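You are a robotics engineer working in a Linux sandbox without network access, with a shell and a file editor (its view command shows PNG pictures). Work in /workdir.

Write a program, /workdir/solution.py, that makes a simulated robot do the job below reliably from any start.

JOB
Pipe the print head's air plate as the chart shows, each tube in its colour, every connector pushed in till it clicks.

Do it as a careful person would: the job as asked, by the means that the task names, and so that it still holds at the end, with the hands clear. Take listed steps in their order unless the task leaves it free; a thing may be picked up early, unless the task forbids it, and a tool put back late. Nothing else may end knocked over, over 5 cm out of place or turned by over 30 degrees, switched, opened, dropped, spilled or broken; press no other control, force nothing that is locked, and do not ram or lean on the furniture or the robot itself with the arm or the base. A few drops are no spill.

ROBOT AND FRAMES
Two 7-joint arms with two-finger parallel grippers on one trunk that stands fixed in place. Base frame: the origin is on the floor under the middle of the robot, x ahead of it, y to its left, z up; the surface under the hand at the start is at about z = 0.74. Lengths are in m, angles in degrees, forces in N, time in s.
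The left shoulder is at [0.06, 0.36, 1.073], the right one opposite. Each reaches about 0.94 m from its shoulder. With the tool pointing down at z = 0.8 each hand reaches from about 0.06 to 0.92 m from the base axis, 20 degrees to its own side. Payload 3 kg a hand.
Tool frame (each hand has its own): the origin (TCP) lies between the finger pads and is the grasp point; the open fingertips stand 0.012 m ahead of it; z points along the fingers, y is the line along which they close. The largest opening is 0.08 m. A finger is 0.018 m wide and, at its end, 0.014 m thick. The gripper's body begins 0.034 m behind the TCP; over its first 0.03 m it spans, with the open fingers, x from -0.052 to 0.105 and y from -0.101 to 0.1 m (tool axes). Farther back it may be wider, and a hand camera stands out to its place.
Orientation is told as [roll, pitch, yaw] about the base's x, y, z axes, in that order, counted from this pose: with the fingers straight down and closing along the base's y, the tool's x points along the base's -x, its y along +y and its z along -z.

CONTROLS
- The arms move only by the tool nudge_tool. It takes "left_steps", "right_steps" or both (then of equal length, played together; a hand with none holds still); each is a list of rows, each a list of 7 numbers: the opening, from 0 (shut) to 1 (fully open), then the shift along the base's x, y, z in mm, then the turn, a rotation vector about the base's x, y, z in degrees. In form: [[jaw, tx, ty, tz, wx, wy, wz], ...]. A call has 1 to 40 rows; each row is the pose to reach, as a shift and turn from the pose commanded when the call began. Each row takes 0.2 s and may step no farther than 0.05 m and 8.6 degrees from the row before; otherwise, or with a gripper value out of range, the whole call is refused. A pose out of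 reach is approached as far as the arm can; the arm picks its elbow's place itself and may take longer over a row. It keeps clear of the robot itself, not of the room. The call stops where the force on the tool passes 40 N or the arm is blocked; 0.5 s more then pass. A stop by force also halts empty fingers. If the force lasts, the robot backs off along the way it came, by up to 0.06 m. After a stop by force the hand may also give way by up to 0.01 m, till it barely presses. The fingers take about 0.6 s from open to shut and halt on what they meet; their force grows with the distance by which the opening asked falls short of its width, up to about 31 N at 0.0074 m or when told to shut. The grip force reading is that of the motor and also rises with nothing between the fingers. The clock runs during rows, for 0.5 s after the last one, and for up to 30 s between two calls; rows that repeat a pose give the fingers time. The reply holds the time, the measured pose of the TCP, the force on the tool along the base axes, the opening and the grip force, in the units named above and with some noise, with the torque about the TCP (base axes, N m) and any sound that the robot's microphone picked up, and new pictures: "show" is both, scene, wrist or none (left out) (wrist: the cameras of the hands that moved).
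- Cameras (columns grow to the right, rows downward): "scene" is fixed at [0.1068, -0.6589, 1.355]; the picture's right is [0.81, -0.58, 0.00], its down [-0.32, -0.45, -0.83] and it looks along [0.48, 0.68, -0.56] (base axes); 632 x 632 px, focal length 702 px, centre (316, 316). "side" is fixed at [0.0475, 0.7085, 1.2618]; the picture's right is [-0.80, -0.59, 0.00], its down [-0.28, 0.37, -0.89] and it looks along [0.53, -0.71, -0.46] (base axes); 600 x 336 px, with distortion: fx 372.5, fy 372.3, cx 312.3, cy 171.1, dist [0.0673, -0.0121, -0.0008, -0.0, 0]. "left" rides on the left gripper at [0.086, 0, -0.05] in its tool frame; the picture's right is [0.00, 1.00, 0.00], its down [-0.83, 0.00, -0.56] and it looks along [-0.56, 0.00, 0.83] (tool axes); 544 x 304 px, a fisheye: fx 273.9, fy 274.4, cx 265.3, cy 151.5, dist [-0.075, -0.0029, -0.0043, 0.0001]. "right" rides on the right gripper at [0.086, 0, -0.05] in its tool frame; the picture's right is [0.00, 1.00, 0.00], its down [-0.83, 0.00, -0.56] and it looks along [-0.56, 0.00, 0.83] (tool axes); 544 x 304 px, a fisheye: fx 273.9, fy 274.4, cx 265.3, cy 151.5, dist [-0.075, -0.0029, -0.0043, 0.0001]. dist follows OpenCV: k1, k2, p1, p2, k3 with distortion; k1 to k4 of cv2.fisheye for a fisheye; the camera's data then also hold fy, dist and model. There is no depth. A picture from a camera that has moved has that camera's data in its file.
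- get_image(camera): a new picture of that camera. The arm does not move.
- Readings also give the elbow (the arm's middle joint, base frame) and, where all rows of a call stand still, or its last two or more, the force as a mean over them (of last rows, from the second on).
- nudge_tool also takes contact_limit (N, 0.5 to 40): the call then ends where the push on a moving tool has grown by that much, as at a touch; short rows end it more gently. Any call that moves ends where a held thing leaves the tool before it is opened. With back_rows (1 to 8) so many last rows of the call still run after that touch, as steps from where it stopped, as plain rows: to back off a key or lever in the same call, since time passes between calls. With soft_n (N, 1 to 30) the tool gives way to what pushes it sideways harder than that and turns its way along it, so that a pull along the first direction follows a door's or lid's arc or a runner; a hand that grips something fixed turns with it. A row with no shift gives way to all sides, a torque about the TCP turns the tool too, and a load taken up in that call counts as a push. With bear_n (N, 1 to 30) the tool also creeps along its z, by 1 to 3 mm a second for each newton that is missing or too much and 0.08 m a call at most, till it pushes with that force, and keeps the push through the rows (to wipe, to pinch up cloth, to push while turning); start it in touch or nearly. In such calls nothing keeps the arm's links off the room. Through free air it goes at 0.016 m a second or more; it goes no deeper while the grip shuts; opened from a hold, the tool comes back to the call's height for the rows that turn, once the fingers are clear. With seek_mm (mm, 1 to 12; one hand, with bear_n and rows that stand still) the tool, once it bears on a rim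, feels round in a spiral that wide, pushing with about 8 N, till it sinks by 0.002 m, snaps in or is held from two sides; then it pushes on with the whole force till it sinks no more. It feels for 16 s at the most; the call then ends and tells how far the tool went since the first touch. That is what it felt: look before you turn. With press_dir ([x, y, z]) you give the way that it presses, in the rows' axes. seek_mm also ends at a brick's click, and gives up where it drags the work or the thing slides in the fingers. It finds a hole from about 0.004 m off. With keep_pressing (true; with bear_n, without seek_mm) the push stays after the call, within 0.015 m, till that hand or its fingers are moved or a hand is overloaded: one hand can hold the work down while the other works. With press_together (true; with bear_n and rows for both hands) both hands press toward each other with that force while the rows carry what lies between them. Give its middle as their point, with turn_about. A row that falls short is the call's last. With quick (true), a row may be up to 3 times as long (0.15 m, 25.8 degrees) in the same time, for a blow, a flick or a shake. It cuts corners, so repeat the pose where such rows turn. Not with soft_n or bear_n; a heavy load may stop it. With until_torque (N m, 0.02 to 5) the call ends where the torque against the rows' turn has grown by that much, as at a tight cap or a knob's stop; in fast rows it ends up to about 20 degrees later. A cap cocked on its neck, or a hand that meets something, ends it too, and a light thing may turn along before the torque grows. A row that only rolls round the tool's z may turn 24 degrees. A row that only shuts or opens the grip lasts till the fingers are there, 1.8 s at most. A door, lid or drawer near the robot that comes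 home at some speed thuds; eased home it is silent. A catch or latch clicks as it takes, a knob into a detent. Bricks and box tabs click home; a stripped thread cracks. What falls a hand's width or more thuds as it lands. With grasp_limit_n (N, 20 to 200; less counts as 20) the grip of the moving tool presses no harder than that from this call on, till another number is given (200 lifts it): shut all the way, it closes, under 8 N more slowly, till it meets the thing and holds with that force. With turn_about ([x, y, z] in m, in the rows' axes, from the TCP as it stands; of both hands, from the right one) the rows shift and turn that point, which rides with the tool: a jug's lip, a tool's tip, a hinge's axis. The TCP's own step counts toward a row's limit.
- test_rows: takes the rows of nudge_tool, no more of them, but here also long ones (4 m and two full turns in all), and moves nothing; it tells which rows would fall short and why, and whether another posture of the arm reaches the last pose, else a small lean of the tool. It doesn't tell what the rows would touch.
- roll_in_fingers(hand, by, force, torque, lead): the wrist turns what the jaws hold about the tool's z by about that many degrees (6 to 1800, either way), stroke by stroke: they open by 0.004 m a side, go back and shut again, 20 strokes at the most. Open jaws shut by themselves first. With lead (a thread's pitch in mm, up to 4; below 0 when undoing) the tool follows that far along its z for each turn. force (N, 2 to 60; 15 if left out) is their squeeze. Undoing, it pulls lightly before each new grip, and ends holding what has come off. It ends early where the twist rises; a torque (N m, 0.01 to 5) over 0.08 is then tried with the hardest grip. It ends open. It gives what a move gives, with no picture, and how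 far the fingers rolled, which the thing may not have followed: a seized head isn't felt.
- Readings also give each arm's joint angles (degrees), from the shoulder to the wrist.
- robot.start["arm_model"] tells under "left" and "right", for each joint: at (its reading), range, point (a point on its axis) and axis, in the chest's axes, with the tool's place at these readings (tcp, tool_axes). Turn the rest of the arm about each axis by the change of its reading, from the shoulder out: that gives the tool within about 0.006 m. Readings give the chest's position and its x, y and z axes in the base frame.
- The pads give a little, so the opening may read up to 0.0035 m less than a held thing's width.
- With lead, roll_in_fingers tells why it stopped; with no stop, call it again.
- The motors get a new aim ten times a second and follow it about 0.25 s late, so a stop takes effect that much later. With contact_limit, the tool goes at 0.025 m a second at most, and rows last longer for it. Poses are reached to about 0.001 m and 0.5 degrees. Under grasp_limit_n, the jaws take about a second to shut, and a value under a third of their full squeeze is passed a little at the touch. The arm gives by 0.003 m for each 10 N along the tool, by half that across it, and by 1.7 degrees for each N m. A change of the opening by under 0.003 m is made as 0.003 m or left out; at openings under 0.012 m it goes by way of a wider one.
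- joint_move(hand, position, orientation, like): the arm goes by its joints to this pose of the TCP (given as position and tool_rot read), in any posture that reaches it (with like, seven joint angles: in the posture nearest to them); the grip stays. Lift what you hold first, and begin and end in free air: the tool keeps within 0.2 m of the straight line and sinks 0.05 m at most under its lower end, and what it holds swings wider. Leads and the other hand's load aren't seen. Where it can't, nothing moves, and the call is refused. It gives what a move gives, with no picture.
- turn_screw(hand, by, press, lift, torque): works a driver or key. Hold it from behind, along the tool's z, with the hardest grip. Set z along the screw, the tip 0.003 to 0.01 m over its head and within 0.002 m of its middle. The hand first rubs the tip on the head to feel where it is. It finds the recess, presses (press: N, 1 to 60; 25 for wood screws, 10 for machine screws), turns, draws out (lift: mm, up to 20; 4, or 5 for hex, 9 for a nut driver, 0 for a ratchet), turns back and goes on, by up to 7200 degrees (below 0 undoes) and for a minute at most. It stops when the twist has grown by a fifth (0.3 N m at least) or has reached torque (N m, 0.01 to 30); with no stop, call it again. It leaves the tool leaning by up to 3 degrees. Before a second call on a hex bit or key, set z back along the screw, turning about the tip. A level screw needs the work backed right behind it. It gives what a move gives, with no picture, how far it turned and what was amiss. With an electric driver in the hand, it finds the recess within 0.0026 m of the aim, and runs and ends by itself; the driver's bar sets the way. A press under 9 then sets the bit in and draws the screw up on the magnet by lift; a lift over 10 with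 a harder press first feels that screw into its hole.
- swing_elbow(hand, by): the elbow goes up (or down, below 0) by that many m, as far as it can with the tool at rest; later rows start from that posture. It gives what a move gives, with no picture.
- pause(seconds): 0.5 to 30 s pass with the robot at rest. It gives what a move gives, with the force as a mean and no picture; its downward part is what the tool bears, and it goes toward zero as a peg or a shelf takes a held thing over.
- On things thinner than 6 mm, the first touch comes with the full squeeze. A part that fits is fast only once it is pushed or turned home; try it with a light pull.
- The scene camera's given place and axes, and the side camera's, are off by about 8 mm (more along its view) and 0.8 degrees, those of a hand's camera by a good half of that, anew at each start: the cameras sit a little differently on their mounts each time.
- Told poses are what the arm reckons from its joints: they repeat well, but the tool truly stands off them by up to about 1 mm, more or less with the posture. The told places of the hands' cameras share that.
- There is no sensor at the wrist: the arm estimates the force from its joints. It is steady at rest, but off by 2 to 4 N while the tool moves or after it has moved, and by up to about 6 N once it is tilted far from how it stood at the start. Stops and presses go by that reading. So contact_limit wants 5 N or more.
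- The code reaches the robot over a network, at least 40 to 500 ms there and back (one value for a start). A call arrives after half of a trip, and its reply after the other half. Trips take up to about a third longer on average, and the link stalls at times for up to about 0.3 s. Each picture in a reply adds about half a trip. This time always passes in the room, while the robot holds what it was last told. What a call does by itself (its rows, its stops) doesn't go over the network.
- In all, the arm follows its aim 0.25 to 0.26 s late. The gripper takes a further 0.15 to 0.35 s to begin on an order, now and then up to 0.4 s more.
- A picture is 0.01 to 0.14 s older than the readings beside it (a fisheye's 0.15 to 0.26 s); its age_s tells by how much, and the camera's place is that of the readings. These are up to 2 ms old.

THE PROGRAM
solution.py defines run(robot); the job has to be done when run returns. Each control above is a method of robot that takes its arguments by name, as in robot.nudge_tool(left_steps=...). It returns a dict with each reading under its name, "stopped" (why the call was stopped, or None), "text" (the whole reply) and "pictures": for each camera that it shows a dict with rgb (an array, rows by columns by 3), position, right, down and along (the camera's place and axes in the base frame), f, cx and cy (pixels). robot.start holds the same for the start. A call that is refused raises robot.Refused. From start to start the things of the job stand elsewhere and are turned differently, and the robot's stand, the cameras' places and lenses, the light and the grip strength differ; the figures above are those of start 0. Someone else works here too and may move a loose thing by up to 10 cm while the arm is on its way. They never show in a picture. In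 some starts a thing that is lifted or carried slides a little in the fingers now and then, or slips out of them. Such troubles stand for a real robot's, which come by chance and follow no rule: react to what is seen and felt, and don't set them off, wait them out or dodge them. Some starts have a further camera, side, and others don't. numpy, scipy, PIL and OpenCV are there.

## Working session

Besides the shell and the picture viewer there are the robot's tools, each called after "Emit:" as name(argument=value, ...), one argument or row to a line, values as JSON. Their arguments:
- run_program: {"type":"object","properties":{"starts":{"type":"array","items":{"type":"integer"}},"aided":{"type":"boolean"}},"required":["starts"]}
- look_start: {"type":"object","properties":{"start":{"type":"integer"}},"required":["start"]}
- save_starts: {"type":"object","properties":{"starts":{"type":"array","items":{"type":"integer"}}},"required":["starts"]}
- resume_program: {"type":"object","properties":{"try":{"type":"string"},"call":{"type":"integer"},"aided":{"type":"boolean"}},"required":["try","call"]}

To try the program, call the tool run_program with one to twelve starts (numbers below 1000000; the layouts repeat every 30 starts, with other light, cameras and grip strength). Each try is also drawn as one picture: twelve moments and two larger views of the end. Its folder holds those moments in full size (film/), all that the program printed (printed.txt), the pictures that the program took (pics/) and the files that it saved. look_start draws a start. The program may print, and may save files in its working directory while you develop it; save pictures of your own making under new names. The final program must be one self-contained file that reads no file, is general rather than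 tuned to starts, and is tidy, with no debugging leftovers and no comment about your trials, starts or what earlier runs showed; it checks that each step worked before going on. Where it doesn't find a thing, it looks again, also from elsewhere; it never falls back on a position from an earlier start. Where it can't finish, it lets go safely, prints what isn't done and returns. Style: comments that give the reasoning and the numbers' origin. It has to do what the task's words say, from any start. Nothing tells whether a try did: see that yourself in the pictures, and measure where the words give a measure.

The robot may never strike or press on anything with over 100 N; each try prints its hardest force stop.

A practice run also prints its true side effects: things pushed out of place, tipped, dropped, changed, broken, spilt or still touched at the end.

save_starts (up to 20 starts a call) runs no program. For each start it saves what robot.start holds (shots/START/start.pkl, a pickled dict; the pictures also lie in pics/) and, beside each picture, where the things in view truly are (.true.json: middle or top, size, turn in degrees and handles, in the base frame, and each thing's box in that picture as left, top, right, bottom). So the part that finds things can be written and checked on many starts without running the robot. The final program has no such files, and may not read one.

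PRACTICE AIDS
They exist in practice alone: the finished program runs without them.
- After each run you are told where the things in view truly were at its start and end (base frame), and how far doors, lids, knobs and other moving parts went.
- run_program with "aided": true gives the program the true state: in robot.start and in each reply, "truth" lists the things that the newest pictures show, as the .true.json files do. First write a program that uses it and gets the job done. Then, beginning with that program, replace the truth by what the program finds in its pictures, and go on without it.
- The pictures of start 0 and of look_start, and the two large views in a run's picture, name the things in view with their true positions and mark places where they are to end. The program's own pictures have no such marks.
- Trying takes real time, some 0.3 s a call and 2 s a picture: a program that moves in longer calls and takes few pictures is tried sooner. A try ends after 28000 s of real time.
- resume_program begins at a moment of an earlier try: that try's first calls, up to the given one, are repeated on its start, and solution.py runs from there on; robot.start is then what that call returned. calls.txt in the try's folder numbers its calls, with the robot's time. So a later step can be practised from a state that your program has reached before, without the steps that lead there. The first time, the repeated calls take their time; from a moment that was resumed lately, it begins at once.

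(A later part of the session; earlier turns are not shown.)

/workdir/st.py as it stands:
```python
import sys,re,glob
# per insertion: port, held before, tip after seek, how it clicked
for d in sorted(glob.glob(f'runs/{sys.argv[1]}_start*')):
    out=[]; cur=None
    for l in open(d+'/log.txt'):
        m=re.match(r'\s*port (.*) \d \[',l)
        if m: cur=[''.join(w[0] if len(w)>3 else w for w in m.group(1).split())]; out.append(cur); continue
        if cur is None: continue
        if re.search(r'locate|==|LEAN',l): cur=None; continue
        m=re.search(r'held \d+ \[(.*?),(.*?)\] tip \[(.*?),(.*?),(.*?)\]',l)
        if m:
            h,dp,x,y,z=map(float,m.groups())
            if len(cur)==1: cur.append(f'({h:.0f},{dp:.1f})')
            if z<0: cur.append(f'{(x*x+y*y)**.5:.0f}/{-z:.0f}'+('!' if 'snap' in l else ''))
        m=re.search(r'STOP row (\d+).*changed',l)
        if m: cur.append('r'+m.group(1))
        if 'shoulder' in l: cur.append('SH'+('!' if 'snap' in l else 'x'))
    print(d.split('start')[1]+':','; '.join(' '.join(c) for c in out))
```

Emit:
run_program(
  starts=[25,19,0,13,7,15,22,11],
  aided=true,
)

```text
start 25: the program ran to its end; ended at 1311 s after 687 calls; force stops 1, the hardest at 40 N; side effects: none; picture: runs/039_start25/film.png
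truly, at the start (base frame, m): black air tube middle [0.358, 0.367, 0.744]; black tube connector middle [0.317, 0.26, 0.746], turned 166.0 degrees; black tube connector middle [0.359, 0.275, 0.746], turned 159.0 degrees; green air tube middle [0.699, 0.309, 0.743]; green tube connector middle [0.626, 0.234, 0.746], turned -14.0 degrees; green tube connector middle [0.659, 0.212, 0.746], turned 136.0 degrees; orange air tube middle [0.494, 0.352, 0.743]; orange tube connector middle [0.486, 0.248, 0.746], turned 34.0 degrees; orange tube connector middle [0.525, 0.252, 0.746], turned 34.0 degrees; green air tube middle [0.305, -0.372, 0.743]; green tube connector middle [0.315, -0.268, 0.746], turned 12.0 degrees; green tube connector middle [0.354, -0.28, 0.746], turned 152.0 degrees; orange air tube middle [0.447, -0.368, 0.743]; orange tube connector middle [0.442, -0.263, 0.746], turned 95.0 degrees; orange tube connector middle [0.482, -0.269, 0.746], turned 10.0 degrees; green air tube middle [0.407, 0.328, 0.744]
truly, at the end (base frame, m): black air tube middle [0.375, 0.055, 0.864]; black tube connector middle [0.406, 0.025, 0.809], turned -66.0 degrees; black tube connector middle [0.403, 0.096, 0.81], turned -70.0 degrees; green air tube middle [0.461, -0.006, 0.875]; green tube connector middle [0.43, -0.106, 0.809], turned -56.0 degrees; green tube connector middle [0.557, 0.018, 0.809], turned -109.0 degrees; orange air tube middle [0.451, 0.048, 0.879]; orange tube connector middle [0.393, -0.044, 0.809], turned -96.0 degrees; orange tube connector middle [0.557, 0.076, 0.81], turned -118.0 degrees; green air tube middle [0.495, -0.102, 0.868]; green tube connector middle [0.431, -0.167, 0.81], turned -74.0 degrees; green tube connector middle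 [0.557, -0.167, 0.81], turned -112.0 degrees; orange air tube middle [0.455, -0.033, 0.876]; orange tube connector middle [0.393, -0.106, 0.81], turned -84.0 degrees; orange tube connector middle [0.557, -0.046, 0.809], turned -110.0 degrees; green air tube middle [0.46, 0.066, 0.857]

start 19: the program ran to its end; ended at 1406 s after 680 calls; force stops 0; side effects: none; picture: runs/039_start19/film.png
truly, at the start (base frame, m): black air tube middle [0.372, 0.191, 0.743]; black tube connector middle [0.354, 0.088, 0.746], turned 20.0 degrees; black tube connector middle [0.394, 0.089, 0.746], turned 171.0 degrees; green air tube middle [0.645, 0.229, 0.743]; green tube connector middle [0.62, 0.127, 0.746], turned 16.0 degrees; green tube connector middle [0.66, 0.125, 0.746], turned 167.0 degrees; orange air tube middle [0.536, 0.217, 0.743]; orange tube connector middle [0.526, 0.113, 0.746], turned 43.0 degrees; orange tube connector middle [0.566, 0.117, 0.746], turned 55.0 degrees; green air tube middle [0.467, -0.544, 0.745]; green tube connector middle [0.406, -0.454, 0.746], turned -153.0 degrees; green tube connector middle [0.443, -0.447, 0.746], turned -153.0 degrees; orange air tube middle [0.478, -0.559, 0.745]; orange tube connector middle [0.495, -0.456, 0.747], turned -43.0 degrees; orange tube connector middle [0.539, -0.471, 0.746], turned -27.0 degrees; green air tube middle [0.476, 0.168, 0.743]
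truly, at the end (base frame, m): black air tube middle [0.395, -0.071, 0.88]; black tube connector middle [0.455, -0.125, 0.811], turned -52.0 degrees; black tube connector middle [0.453, -0.054, 0.81], turned -66.0 degrees; green air tube middle [0.51, -0.154, 0.874]; green tube connector middle [0.48, -0.255, 0.81], turned -54.0 degrees; green tube connector middle [0.606, -0.132, 0.81], turned -117.0 degrees; orange air tube middle [0.503, -0.103, 0.885]; orange tube connector middle [0.443, -0.193, 0.81], turned -95.0 degrees; orange tube connector middle [0.606, -0.074, 0.81], turned -116.0 degrees; green air tube middle [0.539, -0.271, 0.884]; green tube connector middle [0.607, -0.318, 0.81], turned 75.0 degrees; green tube connector middle [0.48, -0.318, 0.809], turned 113.0 degrees; orange air tube middle [0.503, -0.243, 0.873]; orange tube connector middle [0.443, -0.318, 0.81], turned -85.0 degrees; orange tube connector middle [0.607, -0.254, 0.81], turned -112.0 degrees; green air tube middle [0.513, -0.075, 0.878]

start 0: the program ran to its end; ended at 1441 s after 719 calls; force stops 0; side effects: none; picture: runs/039_start0/film.png
truly, at the start (base frame, m): black air tube middle [0.392, 0.361, 0.743]; black tube connector middle [0.394, 0.256, 0.746], turned 31.0 degrees; black tube connector middle [0.433, 0.265, 0.746], turned -178.0 degrees; green air tube middle [0.722, 0.356, 0.744]; green tube connector middle [0.756, 0.254, 0.746], turned -155.0 degrees; green tube connector middle [0.781, 0.276, 0.746], turned -157.0 degrees; orange air tube middle [0.682, 0.364, 0.744]; orange tube connector middle [0.658, 0.264, 0.746], turned 174.0 degrees; orange tube connector middle [0.683, 0.261, 0.747], turned -153.0 degrees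; green air tube middle [0.362, -0.285, 0.742]; green tube connector middle [0.387, -0.183, 0.746], turned -24.0 degrees; green tube connector middle [0.423, -0.2, 0.746], turned -24.0 degrees; orange air tube middle [0.516, -0.326, 0.743]; orange tube connector middle [0.526, -0.222, 0.746], turned 87.0 degrees; orange tube connector middle [0.564, -0.234, 0.746], turned 2.0 degrees; green air tube middle [0.477, 0.37, 0.743]
truly, at the end (base frame, m): black air tube middle [0.448, 0.11, 0.867]; black tube connector middle [0.504, 0.146, 0.809], turned 105.0 degrees; black tube connector middle [0.506, 0.075, 0.81], turned 125.0 degrees; green air tube middle [0.56, 0.045, 0.873]; green tube connector middle [0.53, -0.055, 0.81], turned -58.0 degrees; green tube connector middle [0.657, 0.068, 0.809], turned -117.0 degrees; orange air tube middle [0.55, 0.098, 0.88]; orange tube connector middle [0.657, 0.126, 0.809], turned 50.0 degrees; orange tube connector middle [0.493, 0.006, 0.809], turned 86.0 degrees; green air tube middle [0.596, -0.053, 0.869]; green tube connector middle [0.53, -0.117, 0.81], turned -74.0 degrees; green tube connector middle [0.657, -0.117, 0.81], turned -110.0 degrees; orange air tube middle [0.555, -0.041, 0.872]; orange tube connector middle [0.493, -0.118, 0.81], turned -84.0 degrees; orange tube connector middle [0.657, -0.054, 0.809], turned -110.0 degrees; green air tube middle [0.562, 0.125, 0.877]

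start 13: the program ran to its end; ended at 1317 s after 705 calls; force stops 0; side effects: none; picture: runs/039_start13/film.png
truly, at the start (base frame, m): black air tube middle [0.326, 0.32, 0.743]; black tube connector middle [0.317, 0.216, 0.746], turned 25.0 degrees; black tube connector middle [0.357, 0.22, 0.746], turned 176.0 degrees; green air tube middle [0.607, 0.276, 0.743]; green tube connector middle [0.612, 0.172, 0.746], turned 33.0 degrees; green tube connector middle [0.651, 0.181, 0.746], turned -176.0 degrees; orange air tube middle [0.533, 0.321, 0.743]; orange tube connector middle [0.511, 0.219, 0.746], turned 26.0 degrees; orange tube connector middle [0.55, 0.218, 0.746], turned 26.0 degrees; green air tube middle [0.372, -0.414, 0.743]; green tube connector middle [0.298, -0.341, 0.746], turned 64.0 degrees; green tube connector middle [0.331, -0.318, 0.746], turned -158.0 degrees; orange air tube middle [0.468, -0.469, 0.743]; orange tube connector middle [0.423, -0.375, 0.746], turned 128.0 degrees; orange tube connector middle [0.462, -0.365, 0.746], turned 32.0 degrees; green air tube middle [0.446, 0.289, 0.743]
truly, at the end (base frame, m): black air tube middle [0.372, -0.004, 0.872]; black tube connector middle [0.404, 0.046, 0.81], turned 107.0 degrees; black tube connector middle [0.406, -0.025, 0.809], turned 126.0 degrees; green air tube middle [0.461, -0.056, 0.875]; green tube connector middle [0.43, -0.156, 0.809], turned -56.0 degrees; green tube connector middle [0.557, -0.032, 0.809], turned -110.0 degrees; orange air tube middle [0.45, -0.001, 0.878]; orange tube connector middle [0.393, -0.094, 0.809], turned -95.0 degrees; orange tube connector middle [0.557, 0.026, 0.81], turned -109.0 degrees; green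 air tube middle [0.495, -0.153, 0.87]; green tube connector middle [0.43, -0.217, 0.81], turned -73.0 degrees; green tube connector middle [0.557, -0.217, 0.81], turned -118.0 degrees; orange air tube middle [0.456, -0.083, 0.876]; orange tube connector middle [0.393, -0.156, 0.81], turned -86.0 degrees; orange tube connector middle [0.557, -0.096, 0.809], turned -110.0 degrees; green air tube middle [0.463, 0.024, 0.878]

start 7: the program ran to its end; ended at 1453 s after 694 calls; force stops 0; side effects: none; picture: runs/039_start7/film.png
truly, at the start (base frame, m): black air tube middle [0.463, 0.202, 0.743]; black tube connector middle [0.461, 0.097, 0.746], turned 29.0 degrees; black tube connector middle [0.5, 0.104, 0.746], turned 180.0 degrees; green air tube middle [0.726, 0.204, 0.744]; green tube connector middle [0.749, 0.103, 0.746], turned 27.0 degrees; green tube connector middle [0.787, 0.117, 0.746], turned 26.0 degrees; orange air tube middle [0.665, 0.173, 0.745]; orange tube connector middle [0.636, 0.072, 0.746], turned -6.0 degrees; orange tube connector middle [0.676, 0.069, 0.746], turned -1.0 degrees; green air tube middle [0.474, -0.526, 0.743]; green tube connector middle [0.485, -0.422, 0.746], turned 11.0 degrees; green tube connector middle [0.523, -0.434, 0.746], turned 152.0 degrees; orange air tube middle [0.562, -0.518, 0.743]; orange tube connector middle [0.587, -0.417, 0.746], turned 78.0 degrees; orange tube connector middle [0.623, -0.434, 0.746], turned -6.0 degrees; green air tube middle [0.601, 0.171, 0.743]
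truly, at the end (base frame, m): black air tube middle [0.496, -0.086, 0.871]; black tube connector middle [0.556, -0.125, 0.81], turned -48.0 degrees; black tube connector middle [0.554, -0.054, 0.81], turned -55.0 degrees; green air tube middle [0.612, -0.157, 0.877]; green tube connector middle [0.58, -0.256, 0.81], turned -56.0 degrees; green tube connector middle [0.707, -0.132, 0.811], turned -110.0 degrees; orange air tube middle [0.603, -0.101, 0.883]; orange tube connector middle [0.543, -0.194, 0.809], turned -96.0 degrees; orange tube connector middle [0.706, -0.074, 0.81], turned -109.0 degrees; green air tube middle [0.636, -0.268, 0.88]; green tube connector middle [0.707, -0.318, 0.81], turned 85.0 degrees; green tube connector middle [0.58, -0.318, 0.809], turned 106.0 degrees; orange air tube middle [0.606, -0.183, 0.877]; orange tube connector middle [0.543, -0.256, 0.809], turned -83.0 degrees; orange tube connector middle [0.707, -0.196, 0.809], turned -111.0 degrees; green air tube middle [0.611, -0.075, 0.876]

start 15: the program ran to its end; ended at 1388 s after 685 calls; force stops 0; side effects: none; picture: runs/039_start15/film.png
truly, at the start (base frame, m): black air tube middle [0.309, 0.187, 0.744]; black tube connector middle [0.275, 0.088, 0.746], turned 166.0 degrees; black tube connector middle [0.315, 0.084, 0.746], turned 172.0 degrees; green air tube middle [0.628, 0.303, 0.743]; green tube connector middle [0.572, 0.215, 0.746], turned -3.0 degrees; green tube connector middle [0.609, 0.2, 0.746], turned 148.0 degrees; orange air tube middle [0.493, 0.308, 0.743]; orange tube connector middle [0.476, 0.205, 0.746], turned 30.0 degrees; orange tube connector middle [0.516, 0.207, 0.746], turned 30.0 degrees; green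 air tube middle [0.367, -0.423, 0.743]; green tube connector middle [0.366, -0.318, 0.746], turned 18.0 degrees; green tube connector middle [0.405, -0.326, 0.746], turned 159.0 degrees; orange air tube middle [0.459, -0.443, 0.743]; orange tube connector middle [0.438, -0.34, 0.746], turned 103.0 degrees; orange tube connector middle [0.478, -0.34, 0.746], turned 19.0 degrees; green air tube middle [0.356, 0.265, 0.743]
truly, at the end (base frame, m): black air tube middle [0.373, 0.008, 0.894]; black tube connector middle [0.406, -0.025, 0.81], turned -54.0 degrees; black tube connector middle [0.404, 0.046, 0.809], turned -53.0 degrees; green air tube middle [0.461, -0.056, 0.875]; green tube connector middle [0.43, -0.156, 0.81], turned -55.0 degrees; green tube connector middle [0.557, -0.032, 0.81], turned -117.0 degrees; orange air tube middle [0.452, -0.003, 0.88]; orange tube connector middle [0.393, -0.094, 0.809], turned -97.0 degrees; orange tube connector middle [0.557, 0.026, 0.809], turned -117.0 degrees; green air tube middle [0.495, -0.153, 0.87]; green tube connector middle [0.43, -0.217, 0.81], turned -70.0 degrees; green tube connector middle [0.557, -0.217, 0.81], turned -112.0 degrees; orange air tube middle [0.457, -0.08, 0.874]; orange tube connector middle [0.557, -0.096, 0.81], turned 74.0 degrees; orange tube connector middle [0.393, -0.156, 0.809], turned 99.0 degrees; green air tube middle [0.47, 0.001, 0.845]

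start 22: the program ran to its end; ended at 1075 s after 584 calls; force stops 1, the hardest at 54 N; side effects: air tube orange is still touched; picture: runs/039_start22/film.png
truly, at the start (base frame, m): black air tube middle [0.407, 0.213, 0.743]; black tube connector middle [0.388, 0.11, 0.746], turned 20.0 degrees; black tube connector middle [0.428, 0.111, 0.746], turned 170.0 degrees; green air tube middle [0.768, 0.111, 0.743]; green tube connector middle [0.79, 0.008, 0.746], turned 42.0 degrees; green tube connector middle [0.827, 0.024, 0.746], turned -167.0 degrees; orange air tube middle [0.563, 0.193, 0.744]; orange tube connector middle [0.598, 0.093, 0.746], turned 29.0 degrees; orange tube connector middle [0.631, 0.114, 0.746], turned 30.0 degrees; green air tube middle [0.429, -0.516, 0.743]; green tube connector middle [0.434, -0.412, 0.746], turned 15.0 degrees; green tube connector middle [0.473, -0.422, 0.746], turned 155.0 degrees; orange air tube middle [0.57, -0.555, 0.743]; orange tube connector middle [0.528, -0.459, 0.746], turned 143.0 degrees; orange tube connector middle [0.553, -0.455, 0.746], turned -177.0 degrees; green air tube middle [0.526, 0.178, 0.744]
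truly, at the end (base frame, m): black air tube middle [0.446, -0.071, 0.881]; black tube connector middle [0.505, -0.125, 0.81], turned -49.0 degrees; black tube connector middle [0.503, -0.054, 0.81], turned -54.0 degrees; green air tube middle [0.562, -0.083, 0.873]; green tube connector middle [0.53, -0.194, 0.81], turned -55.0 degrees; green tube connector middle [0.657, -0.01, 0.809], turned -120.0 degrees; orange air tube middle [0.551, -0.102, 0.881]; orange tube connector middle [0.657, -0.074, 0.809], turned 53.0 degrees; orange tube connector middle [0.493, -0.193, 0.811], turned 88.0 degrees; green air tube middle [0.429, -0.516, 0.743]; green tube connector middle [0.434, -0.412, 0.746], turned 15.0 degrees; green tube connector middle [0.473, -0.422, 0.746], turned 155.0 degrees; orange air tube middle [0.562, -0.193, 0.891]; orange tube connector middle [0.657, -0.196, 0.809], turned 73.0 degrees; orange tube connector middle [0.493, -0.256, 0.809], turned 111.0 degrees; green air tube middle [0.562, -0.155, 0.873]
LIFT DOWN to 3B: a move was stopped: stopped in row 3 (left hand): the force on the tool passed its limit at 54 N (the readings are from after the stop); the commanded pose is now the measured one
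a move was stopped: stopped in row 3 (right hand): the held thing left the tool; the commanded pose is now the measured one
not done: the orange tube from LIFT DOWN to 3B
not done: the green tube from LIFT UP to 3A

start 11: the program ran to its end; ended at 1292 s after 694 calls; force stops 0; side effects: none; picture: runs/039_start11/film.png
truly, at the start (base frame, m): black air tube middle [0.369, 0.41, 0.742]; black tube connector middle [0.41, 0.314, 0.746], turned -146.0 degrees; black tube connector middle [0.443, 0.336, 0.747], turned -150.0 degrees; green air tube middle [0.678, 0.38, 0.744]; green tube connector middle [0.693, 0.278, 0.746], turned 17.0 degrees; green tube connector middle [0.732, 0.289, 0.746], turned 21.0 degrees; orange air tube middle [0.622, 0.42, 0.745]; orange tube connector middle [0.595, 0.318, 0.746], turned 176.0 degrees; orange tube connector middle [0.635, 0.317, 0.746], turned 176.0 degrees; green air tube middle [0.432, -0.331, 0.743]; green tube connector middle [0.385, -0.238, 0.746], turned 45.0 degrees; green tube connector middle [0.423, -0.227, 0.746], turned -175.0 degrees; orange air tube middle [0.577, -0.318, 0.743]; orange tube connector middle [0.532, -0.224, 0.746], turned 117.0 degrees; orange tube connector middle [0.571, -0.214, 0.746], turned 33.0 degrees; green air tube middle [0.448, 0.294, 0.743]
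truly, at the end (base frame, m): black air tube middle [0.447, 0.111, 0.865]; black tube connector middle [0.504, 0.146, 0.809], turned 106.0 degrees; black tube connector middle [0.506, 0.075, 0.81], turned 127.0 degrees; green air tube middle [0.562, 0.045, 0.876]; green tube connector middle [0.53, -0.055, 0.81], turned -53.0 degrees; green tube connector middle [0.657, 0.068, 0.809], turned -120.0 degrees; orange air tube middle [0.551, 0.099, 0.88]; orange tube connector middle [0.493, 0.007, 0.81], turned -99.0 degrees; orange tube connector middle [0.657, 0.126, 0.809], turned -110.0 degrees; green air tube middle [0.588, -0.072, 0.885]; green tube connector middle [0.657, -0.118, 0.81], turned 87.0 degrees; green tube connector middle [0.53, -0.119, 0.81], turned 110.0 degrees; orange air tube middle [0.556, 0.019, 0.876]; orange tube connector middle [0.657, 0.004, 0.81], turned 73.0 degrees; orange tube connector middle [0.493, -0.056, 0.81], turned 111.0 degrees; green air tube middle [0.569, 0.127, 0.879]
```

```bash
cd /workdir && sed -n '/== LIFT DOWN/,$p' runs/039_start22/log.txt | cut -c1-230; python3 st.py 039 | tr ';' '\n' | grep -v '[0-9]!$' | tr '\n' ';'; echo; grep -H "pressed [0-9]" runs/039_start*/log.txt | sed 's/runs.039_start//; s/.log.txt: *pressed//' | tr '\n' '|'; echo; grep -H "CAUGHT\|held none\|limit at\|pop\|thud" runs/039_start*/log.txt | sed 's/runs.039_start//; s/.log.txt: *//' | cut -c1-100
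```

```text
== LIFT DOWN call 480 t 903.8 real 1778 l [0.46,0.36,1.12] [0,0,-90] op 0.0197 q [0,-28,0,139,0,69,-90] r [0.46,-0.2,1.12] [0,-10,90] op 0.0014 q [18,-24,0,138,11,64,-76]
  best left orange 80
  best right orange 0.0 [0.608,-0.509,0.744] -106.6698 0.083
  over 0.0 0.8304
   call 492 927.5 STOP row 10 (right hand): the force on the tool changed by as much as was  []
  pinched call 493 t 929.0 real 1799 l [0.46,0.36,1.12] [0,0,-90] op 0.0799 q [0,-28,0,140,0,68,-90] r [0.608,-0.509,0.752] [0,0,-107] op 0.0026 q [-5,37,-9,120,14,24,82]
  locate 504 off [-3.7,1.6,-13.0] tilt [0.5,-3.2] 1.0 0.95 
  tube 508 [8.0,11.5,0.0] 0.7682
  handed call 512 t 962.8 real 1869 l [0.517,0.048,1.209] [121,90,-169] op 0.0026 q [-8,3,19,119,85,97,58] r [0.5,-0.0,1.36] [0,0,70] op 0.0026 q [24,12,20,60,-4,109,-28]
  seesaw call 519 t 970.4 real 1884 l [0.516,0.046,1.259] [0,10,70] op 0.0026 q [-1,-2,31,94,11,86,99] r [0.488,-0.033,1.124] [0,-80,70] op 0.0026 q [41,-16,-12,144,116,44,-137]
  locate 530 off [-12.2,1.4,1.5] tilt [-14.7,-1.4] 0.99 0.9 
   held 534 [8.3,-4.7]  op 0.0122
   call 537 SHORT right 1
  elbow 537 [-55.0,11.0,62.0,126.0,40.0,33.0,-86.0] 
  port LIFT DOWN 2 [0.099,-0.429,0.455] [-4.7,-4.4,-4.4]
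   held 544 [8.3,-4.4] tip [-0.4,0.3,2.1]   op 0.0122
   call 546 1021.6 STOP row 5 (right hand): it sank and bears again, or is held from two side []
   held 546 [8.3,-4.4] tip [0.4,0.9,-8.9]   op 0.0122
   held 547 [8.0,-6.2] tip [1.3,2.4,-8.5]   op 0.0122
   held 551 [8.4,-4.0] tip [0.9,-0.1,1.7]   op 0.0122
   call 553 1035.2 STOP row 5 (right hand): it sank and bears again, or is held from two side []
   held 553 [8.4,-4.0] tip [-0.8,-0.1,-6.5]   op 0.0122
   held 554 [8.1,-6.6] tip [0.5,2.2,-6.2]   op 0.0122
   call 560 1042.2 STOP  ['heard: snap']
   pressed 560 23 [0.6,-0.3,16.5] -3.4 snap
   call 561 OFF right 0.005 0 [-40,43,48,127,25,4,-92]
  locate 572 off [6.5,-11.0,1.7] tilt [-9.2,-6.1] 0.96 0.8 
   held 576 [6.9,-6.5]  op 0.0122
   call 578 OFF left 0.0041 0 [40,38,9,83,21,20,-127]
   call 579 1068.8 STOP row 3 (left hand): the force on the tool passed its limit at 54 N (th []
TROUBLE a move was stopped: stopped in row 3 (left hand): the force on the tool passed its limit at 54 N (the readings are from after the stop); the commanded pose is now the measured one
 call 579 t 1068.8 real 2136 l [0.601,-0.217,1.035] [32,-1,-155] op 0.0202 q [41,33,6,88,17,30,-122] r [0.594,-0.297,0.927] [-6,-34,104] op 0.0118 q [-58,23,58,128,20,45,-119]
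   call 582 1073.2 STOP row 3 (left hand): the force on the tool changed by as much as was as []
   call 583 1074.4 STOP row 3 (right hand): the held thing left the tool; the commanded pose  []
FATAL a move was stopped: stopped in row 3 (right hand): the held thing left the tool; the commanded pose is now the measured one
 call 583 t 1074.4 real 2146 l [0.587,-0.159,1.047] [30,-2,-149] op 0.0247 q [39,23,6,100,16,28,-118] r [0.594,-0.296,0.928] [-6,-34,104] op 0.0 q [-58,24,58,127,20,45,-119]
0: AIR (7,-2.2) 2/6 2/7; SD (7,-5.9) 0/8 3/8; 2A (7,-3.6) 1/7 1/6; FUP (9,-5.1) 3/6 6/5; 2B (7,-6.3) 3/6 5/5; LUP (8,-4.0) 1/8 3/8; 3A (7,-5.9) 1/10! r39; FUP (10,-5.2) 1/5 1/5; LUP (8,-4.4) 1/6 1/6; 3A (7,-6.4) 0/6 2/6; 1A (8,-2.9) 2/9 1/8; SUP (8,-5.6) 4/6 1/5; 2B (6,-6.4) 0/6 1/6; 3B (7,-7.6) 1/6 0/6; 3A (8,-5.6) 1/10! r39; FUP (9,-5.9) 2/6 3/6; 3A (7,-5.8) 1/9 2/8 r39; P (6,-5.0) 0/9! r7; FD (8,-5.7) 1/8 0/8; P (7,-5.4) 2/7 3/7 r7; 1B (7,-4.0) 0/8 2/8; LD (8,-4.4) 1/9 3/8 1/6 2/6; P (8,-2.4) 0/10! r8 r10; 1A (7,-2.8) 2/6 1/6; 3A (6,-4.8) 1/9! r39; SD (8,-5.1) 0/8 0/8; FD (8,-4.7) 1/7 1/7; 2A (7,-4.0) 1/6 1/6;
0 66 22 [1.7,1.1,14.9] -3.4 snap|0 153 24 [1.0,1.1,15.7] -2.0 snap|0/log.txt:  LEAN 194 pressed 1A:51/26 P:60/44|0/log.txt:  LEAN 271 pressed 1A:52/34 1B:51/30 P:57/64|0 347 24 [-0.7,1.1,16.9] -2.9 snap|0/log.txt:  LEAN 356 pressed 1A:-2/31 1A:50/45 1B:50/43 P:58/56|0 439 19 [-1.9,1.1,16.1] -4.2 snap|0 481 19 [0.2,-0.6,18.1] -5.2 snap|0/log.txt:  LEAN 491 pressed 1A:50/49 1B:49/54 2A:57/34 P:57/64|0/log.txt:  LEAN 598 pressed 1A:46/66 1B:43/77 2A:55/52 2B:-6/34 P:57/64|0 674 24 [-0.8,0.4,15.0] -1.0 snap|0/log.txt:  LEAN 712 pressed 1A:42/80 1B:41/83 2A:-41/46 2A:53/62 2B:-3/42 P:57/64|11/log.txt:  LEAN 184 pressed 1A:50/25 P:61/37|11/log.txt:  LEAN 261 pressed 1A:49/33 1B:51/31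 P:57/65|11/log.txt:  LEAN 337 pressed 1A:-5/35 1A:47/54 1B:50/47 P:58/59|11 416 24 [0.9,0.5,16.8] -4.0 snap|11/log.txt:  LEAN 454 pressed 1A:47/53 1B:-26/34 1B:49/58 2A:57/31 P:58/59|11/log.txt:  LEAN 561 pressed 1A:41/75 1B:-20/46 1B:41/84 2A:56/52 P:58/59|11 640 24 [-0.3,0.0,14.9] -4.4 snap|11 677 23 [-1.6,-1.2,20.5] -3.9 snap|11/log.txt:  LEAN 686 pressed 1A:37/83 1B:41/84 2A:54/61 2B:49/69 3A:56/34 P:58/59|13 180 24 [-2.0,0.2,17.6] -1.6 snap|13/log.txt:  LEAN 190 pressed 1A:51/26 P:31/91|13 241 23 [-2.4,1.7,18.8] -4.7 snap|13/log.txt:  LEAN 279 pressed 1A:51/33 1B:50/30 P:41/82|13/log.txt:  LEAN 358 pressed 1A:-3/32 1A:49/46 1B:49/45 P:44/75|13 464 23 [0.3,1.6,17.4] -3.1 snap|13/log.txt:  LEAN 473 pressed 1A:49/51 1B:-29/34 1B:46/66 2A:57/34 P:38/84|13 578 24 [1.3,1.0,19.5] -3.3 snap|13/log.txt:  LEAN 587 pressed 1A:47/61 1B:-22/40 1B:42/78 2A:56/48 P:34/87|13/log.txt:  LEAN 697 pressed 1A:41/80 1B:42/80 2A:-41/44 2A:53/63 2B:49/61 P:34/87|15/log.txt:  LEAN 186 pressed 1A:49/27 P:45/102|15/log.txt:  LEAN 264 pressed 1A:45/37 1B:49/25 P:33/116|15/log.txt:  LEAN 341 pressed 1A:-2/31 1A:26/51 1B:49/53 P:41/108|15 418 24 [1.0,-0.8,14.2] -3.2 snap|15/log.txt:  LEAN 454 pressed 1A:19/38 1B:-27/36 1B:46/66 2A:56/28 P:34/116|15/log.txt:  LEAN 562 pressed 1A:22/44 1B:-20/29 1B:41/82 2A:56/37 P:32/116|15 668 24 [-2.8,-1.3,14.8] -1.9 snap|15/log.txt:  LEAN 677 pressed 1A:21/46 1B:-24/54 1B:39/86 2A:-41/44 2A:53/61 P:32/116|19/log.txt:  LEAN 177 pressed 1A:50/25 P:61/83|19/log.txt:  LEAN 257 pressed 1A:50/35 1B:54/33 P:58/91|19 305 24 [-0.3,1.1,17.1] -2.4 snap|19/log.txt:  LEAN 343 pressed 1A:-4/32 1A:48/50 1B:52/56 P:58/91|19/log.txt:  LEAN 453 pressed 1A:48/50 1B:47/77 2A:58/33 P:58/91|19/log.txt:  LEAN 563 pressed 1A:44/69 1B:38/97 2A:57/52 2B:-5/33 P:58/91|19/log.txt:  LEAN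 672 pressed 1A:40/82 1B:38/97 2A:54/63 2B:-4/44 3A:57/35 P:58/91|22 93 23 [-1.4,0.7,16.1] -3.4 snap|22/log.txt:  LEAN 190 pressed 1A:51/25 P:61/89|22 265 24 [0.4,0.7,17.5] -1.1 snap|22/log.txt:  LEAN 274 pressed 1A:48/33 1B:52/26 P:59/94|22/log.txt:  LEAN 353 pressed 1A:-3/29 1A:51/28 1B:51/43 P:59/94|22/log.txt:  LEAN 473 pressed 1A:50/35 1B:-27/34 1B:49/59 2A:56/32 P:59/94|22 560 23 [0.6,-0.3,16.5] -3.4 snap|25 174 23 [-0.4,-0.3,16.9] -3.0 snap|25/log.txt:  LEAN 184 pressed 1A:49/27 P:22/90|25/log.txt:  LEAN 262 pressed 1A:44/37 1B:50/24 P:31/78|25/log.txt:  LEAN 340 pressed 1A:-1/31 1A:37/27 1B:50/54 P:33/73|25/log.txt:  LEAN 447 pressed 1A:46/23 1B:-27/35 1B:47/65 2A:57/30 P:30/78|25/log.txt:  LEAN 566 pressed 1A:44/42 1B:-21/48 1B:40/83 2A:56/51 P:30/79|25/log.txt:  LEAN 679 pressed 1A:38/59 1B:40/83 2A:-41/44 2A:53/67 2B:47/71 P:30/79|7 143 24 [-1.8,-0.4,16.9] -2.6 snap|7/log.txt:  LEAN 183 pressed 1A:51/25 P:63/39|7/log.txt:  LEAN 262 pressed 1A:51/33 1B:52/32 P:58/70|7 312 24 [-0.4,1.1,19.6] -2.3 snap|7 349 24 [0.4,0.1,18.3] -3.8 snap|7/log.txt:  LEAN 358 pressed 1A:-3/30 1A:51/45 1B:53/46 P:59/66|7/log.txt:  LEAN 468 pressed 1A:50/57 1B:-27/34 1B:49/65 2A:54/30 P:59/66|7/log.txt:  LEAN 577 pressed 1A:47/65 1B:-21/43 1B:44/81 2A:54/50 P:59/66|7/log.txt:  LEAN 686 pressed 1A:45/70 1B:40/90 2A:52/56 2B:48/66 3A:58/32 P:59/66|
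13held none 74 true [-12.9, 19.2, -5.4] tilt 12 op 0.0026
15held none 76 true [-4.0, -22.0, -9.5] tilt 2 op 0.0
22call 579 1068.8 STOP row 3 (left hand): the force on the tool passed its limit at 54 N (th []
22TROUBLE a move was stopped: stopped in row 3 (left hand): the force on the tool passed its limit a
25call 35 59.2 STOP row 7 (left hand): the force on the tool passed its limit at 40 N (th []
```

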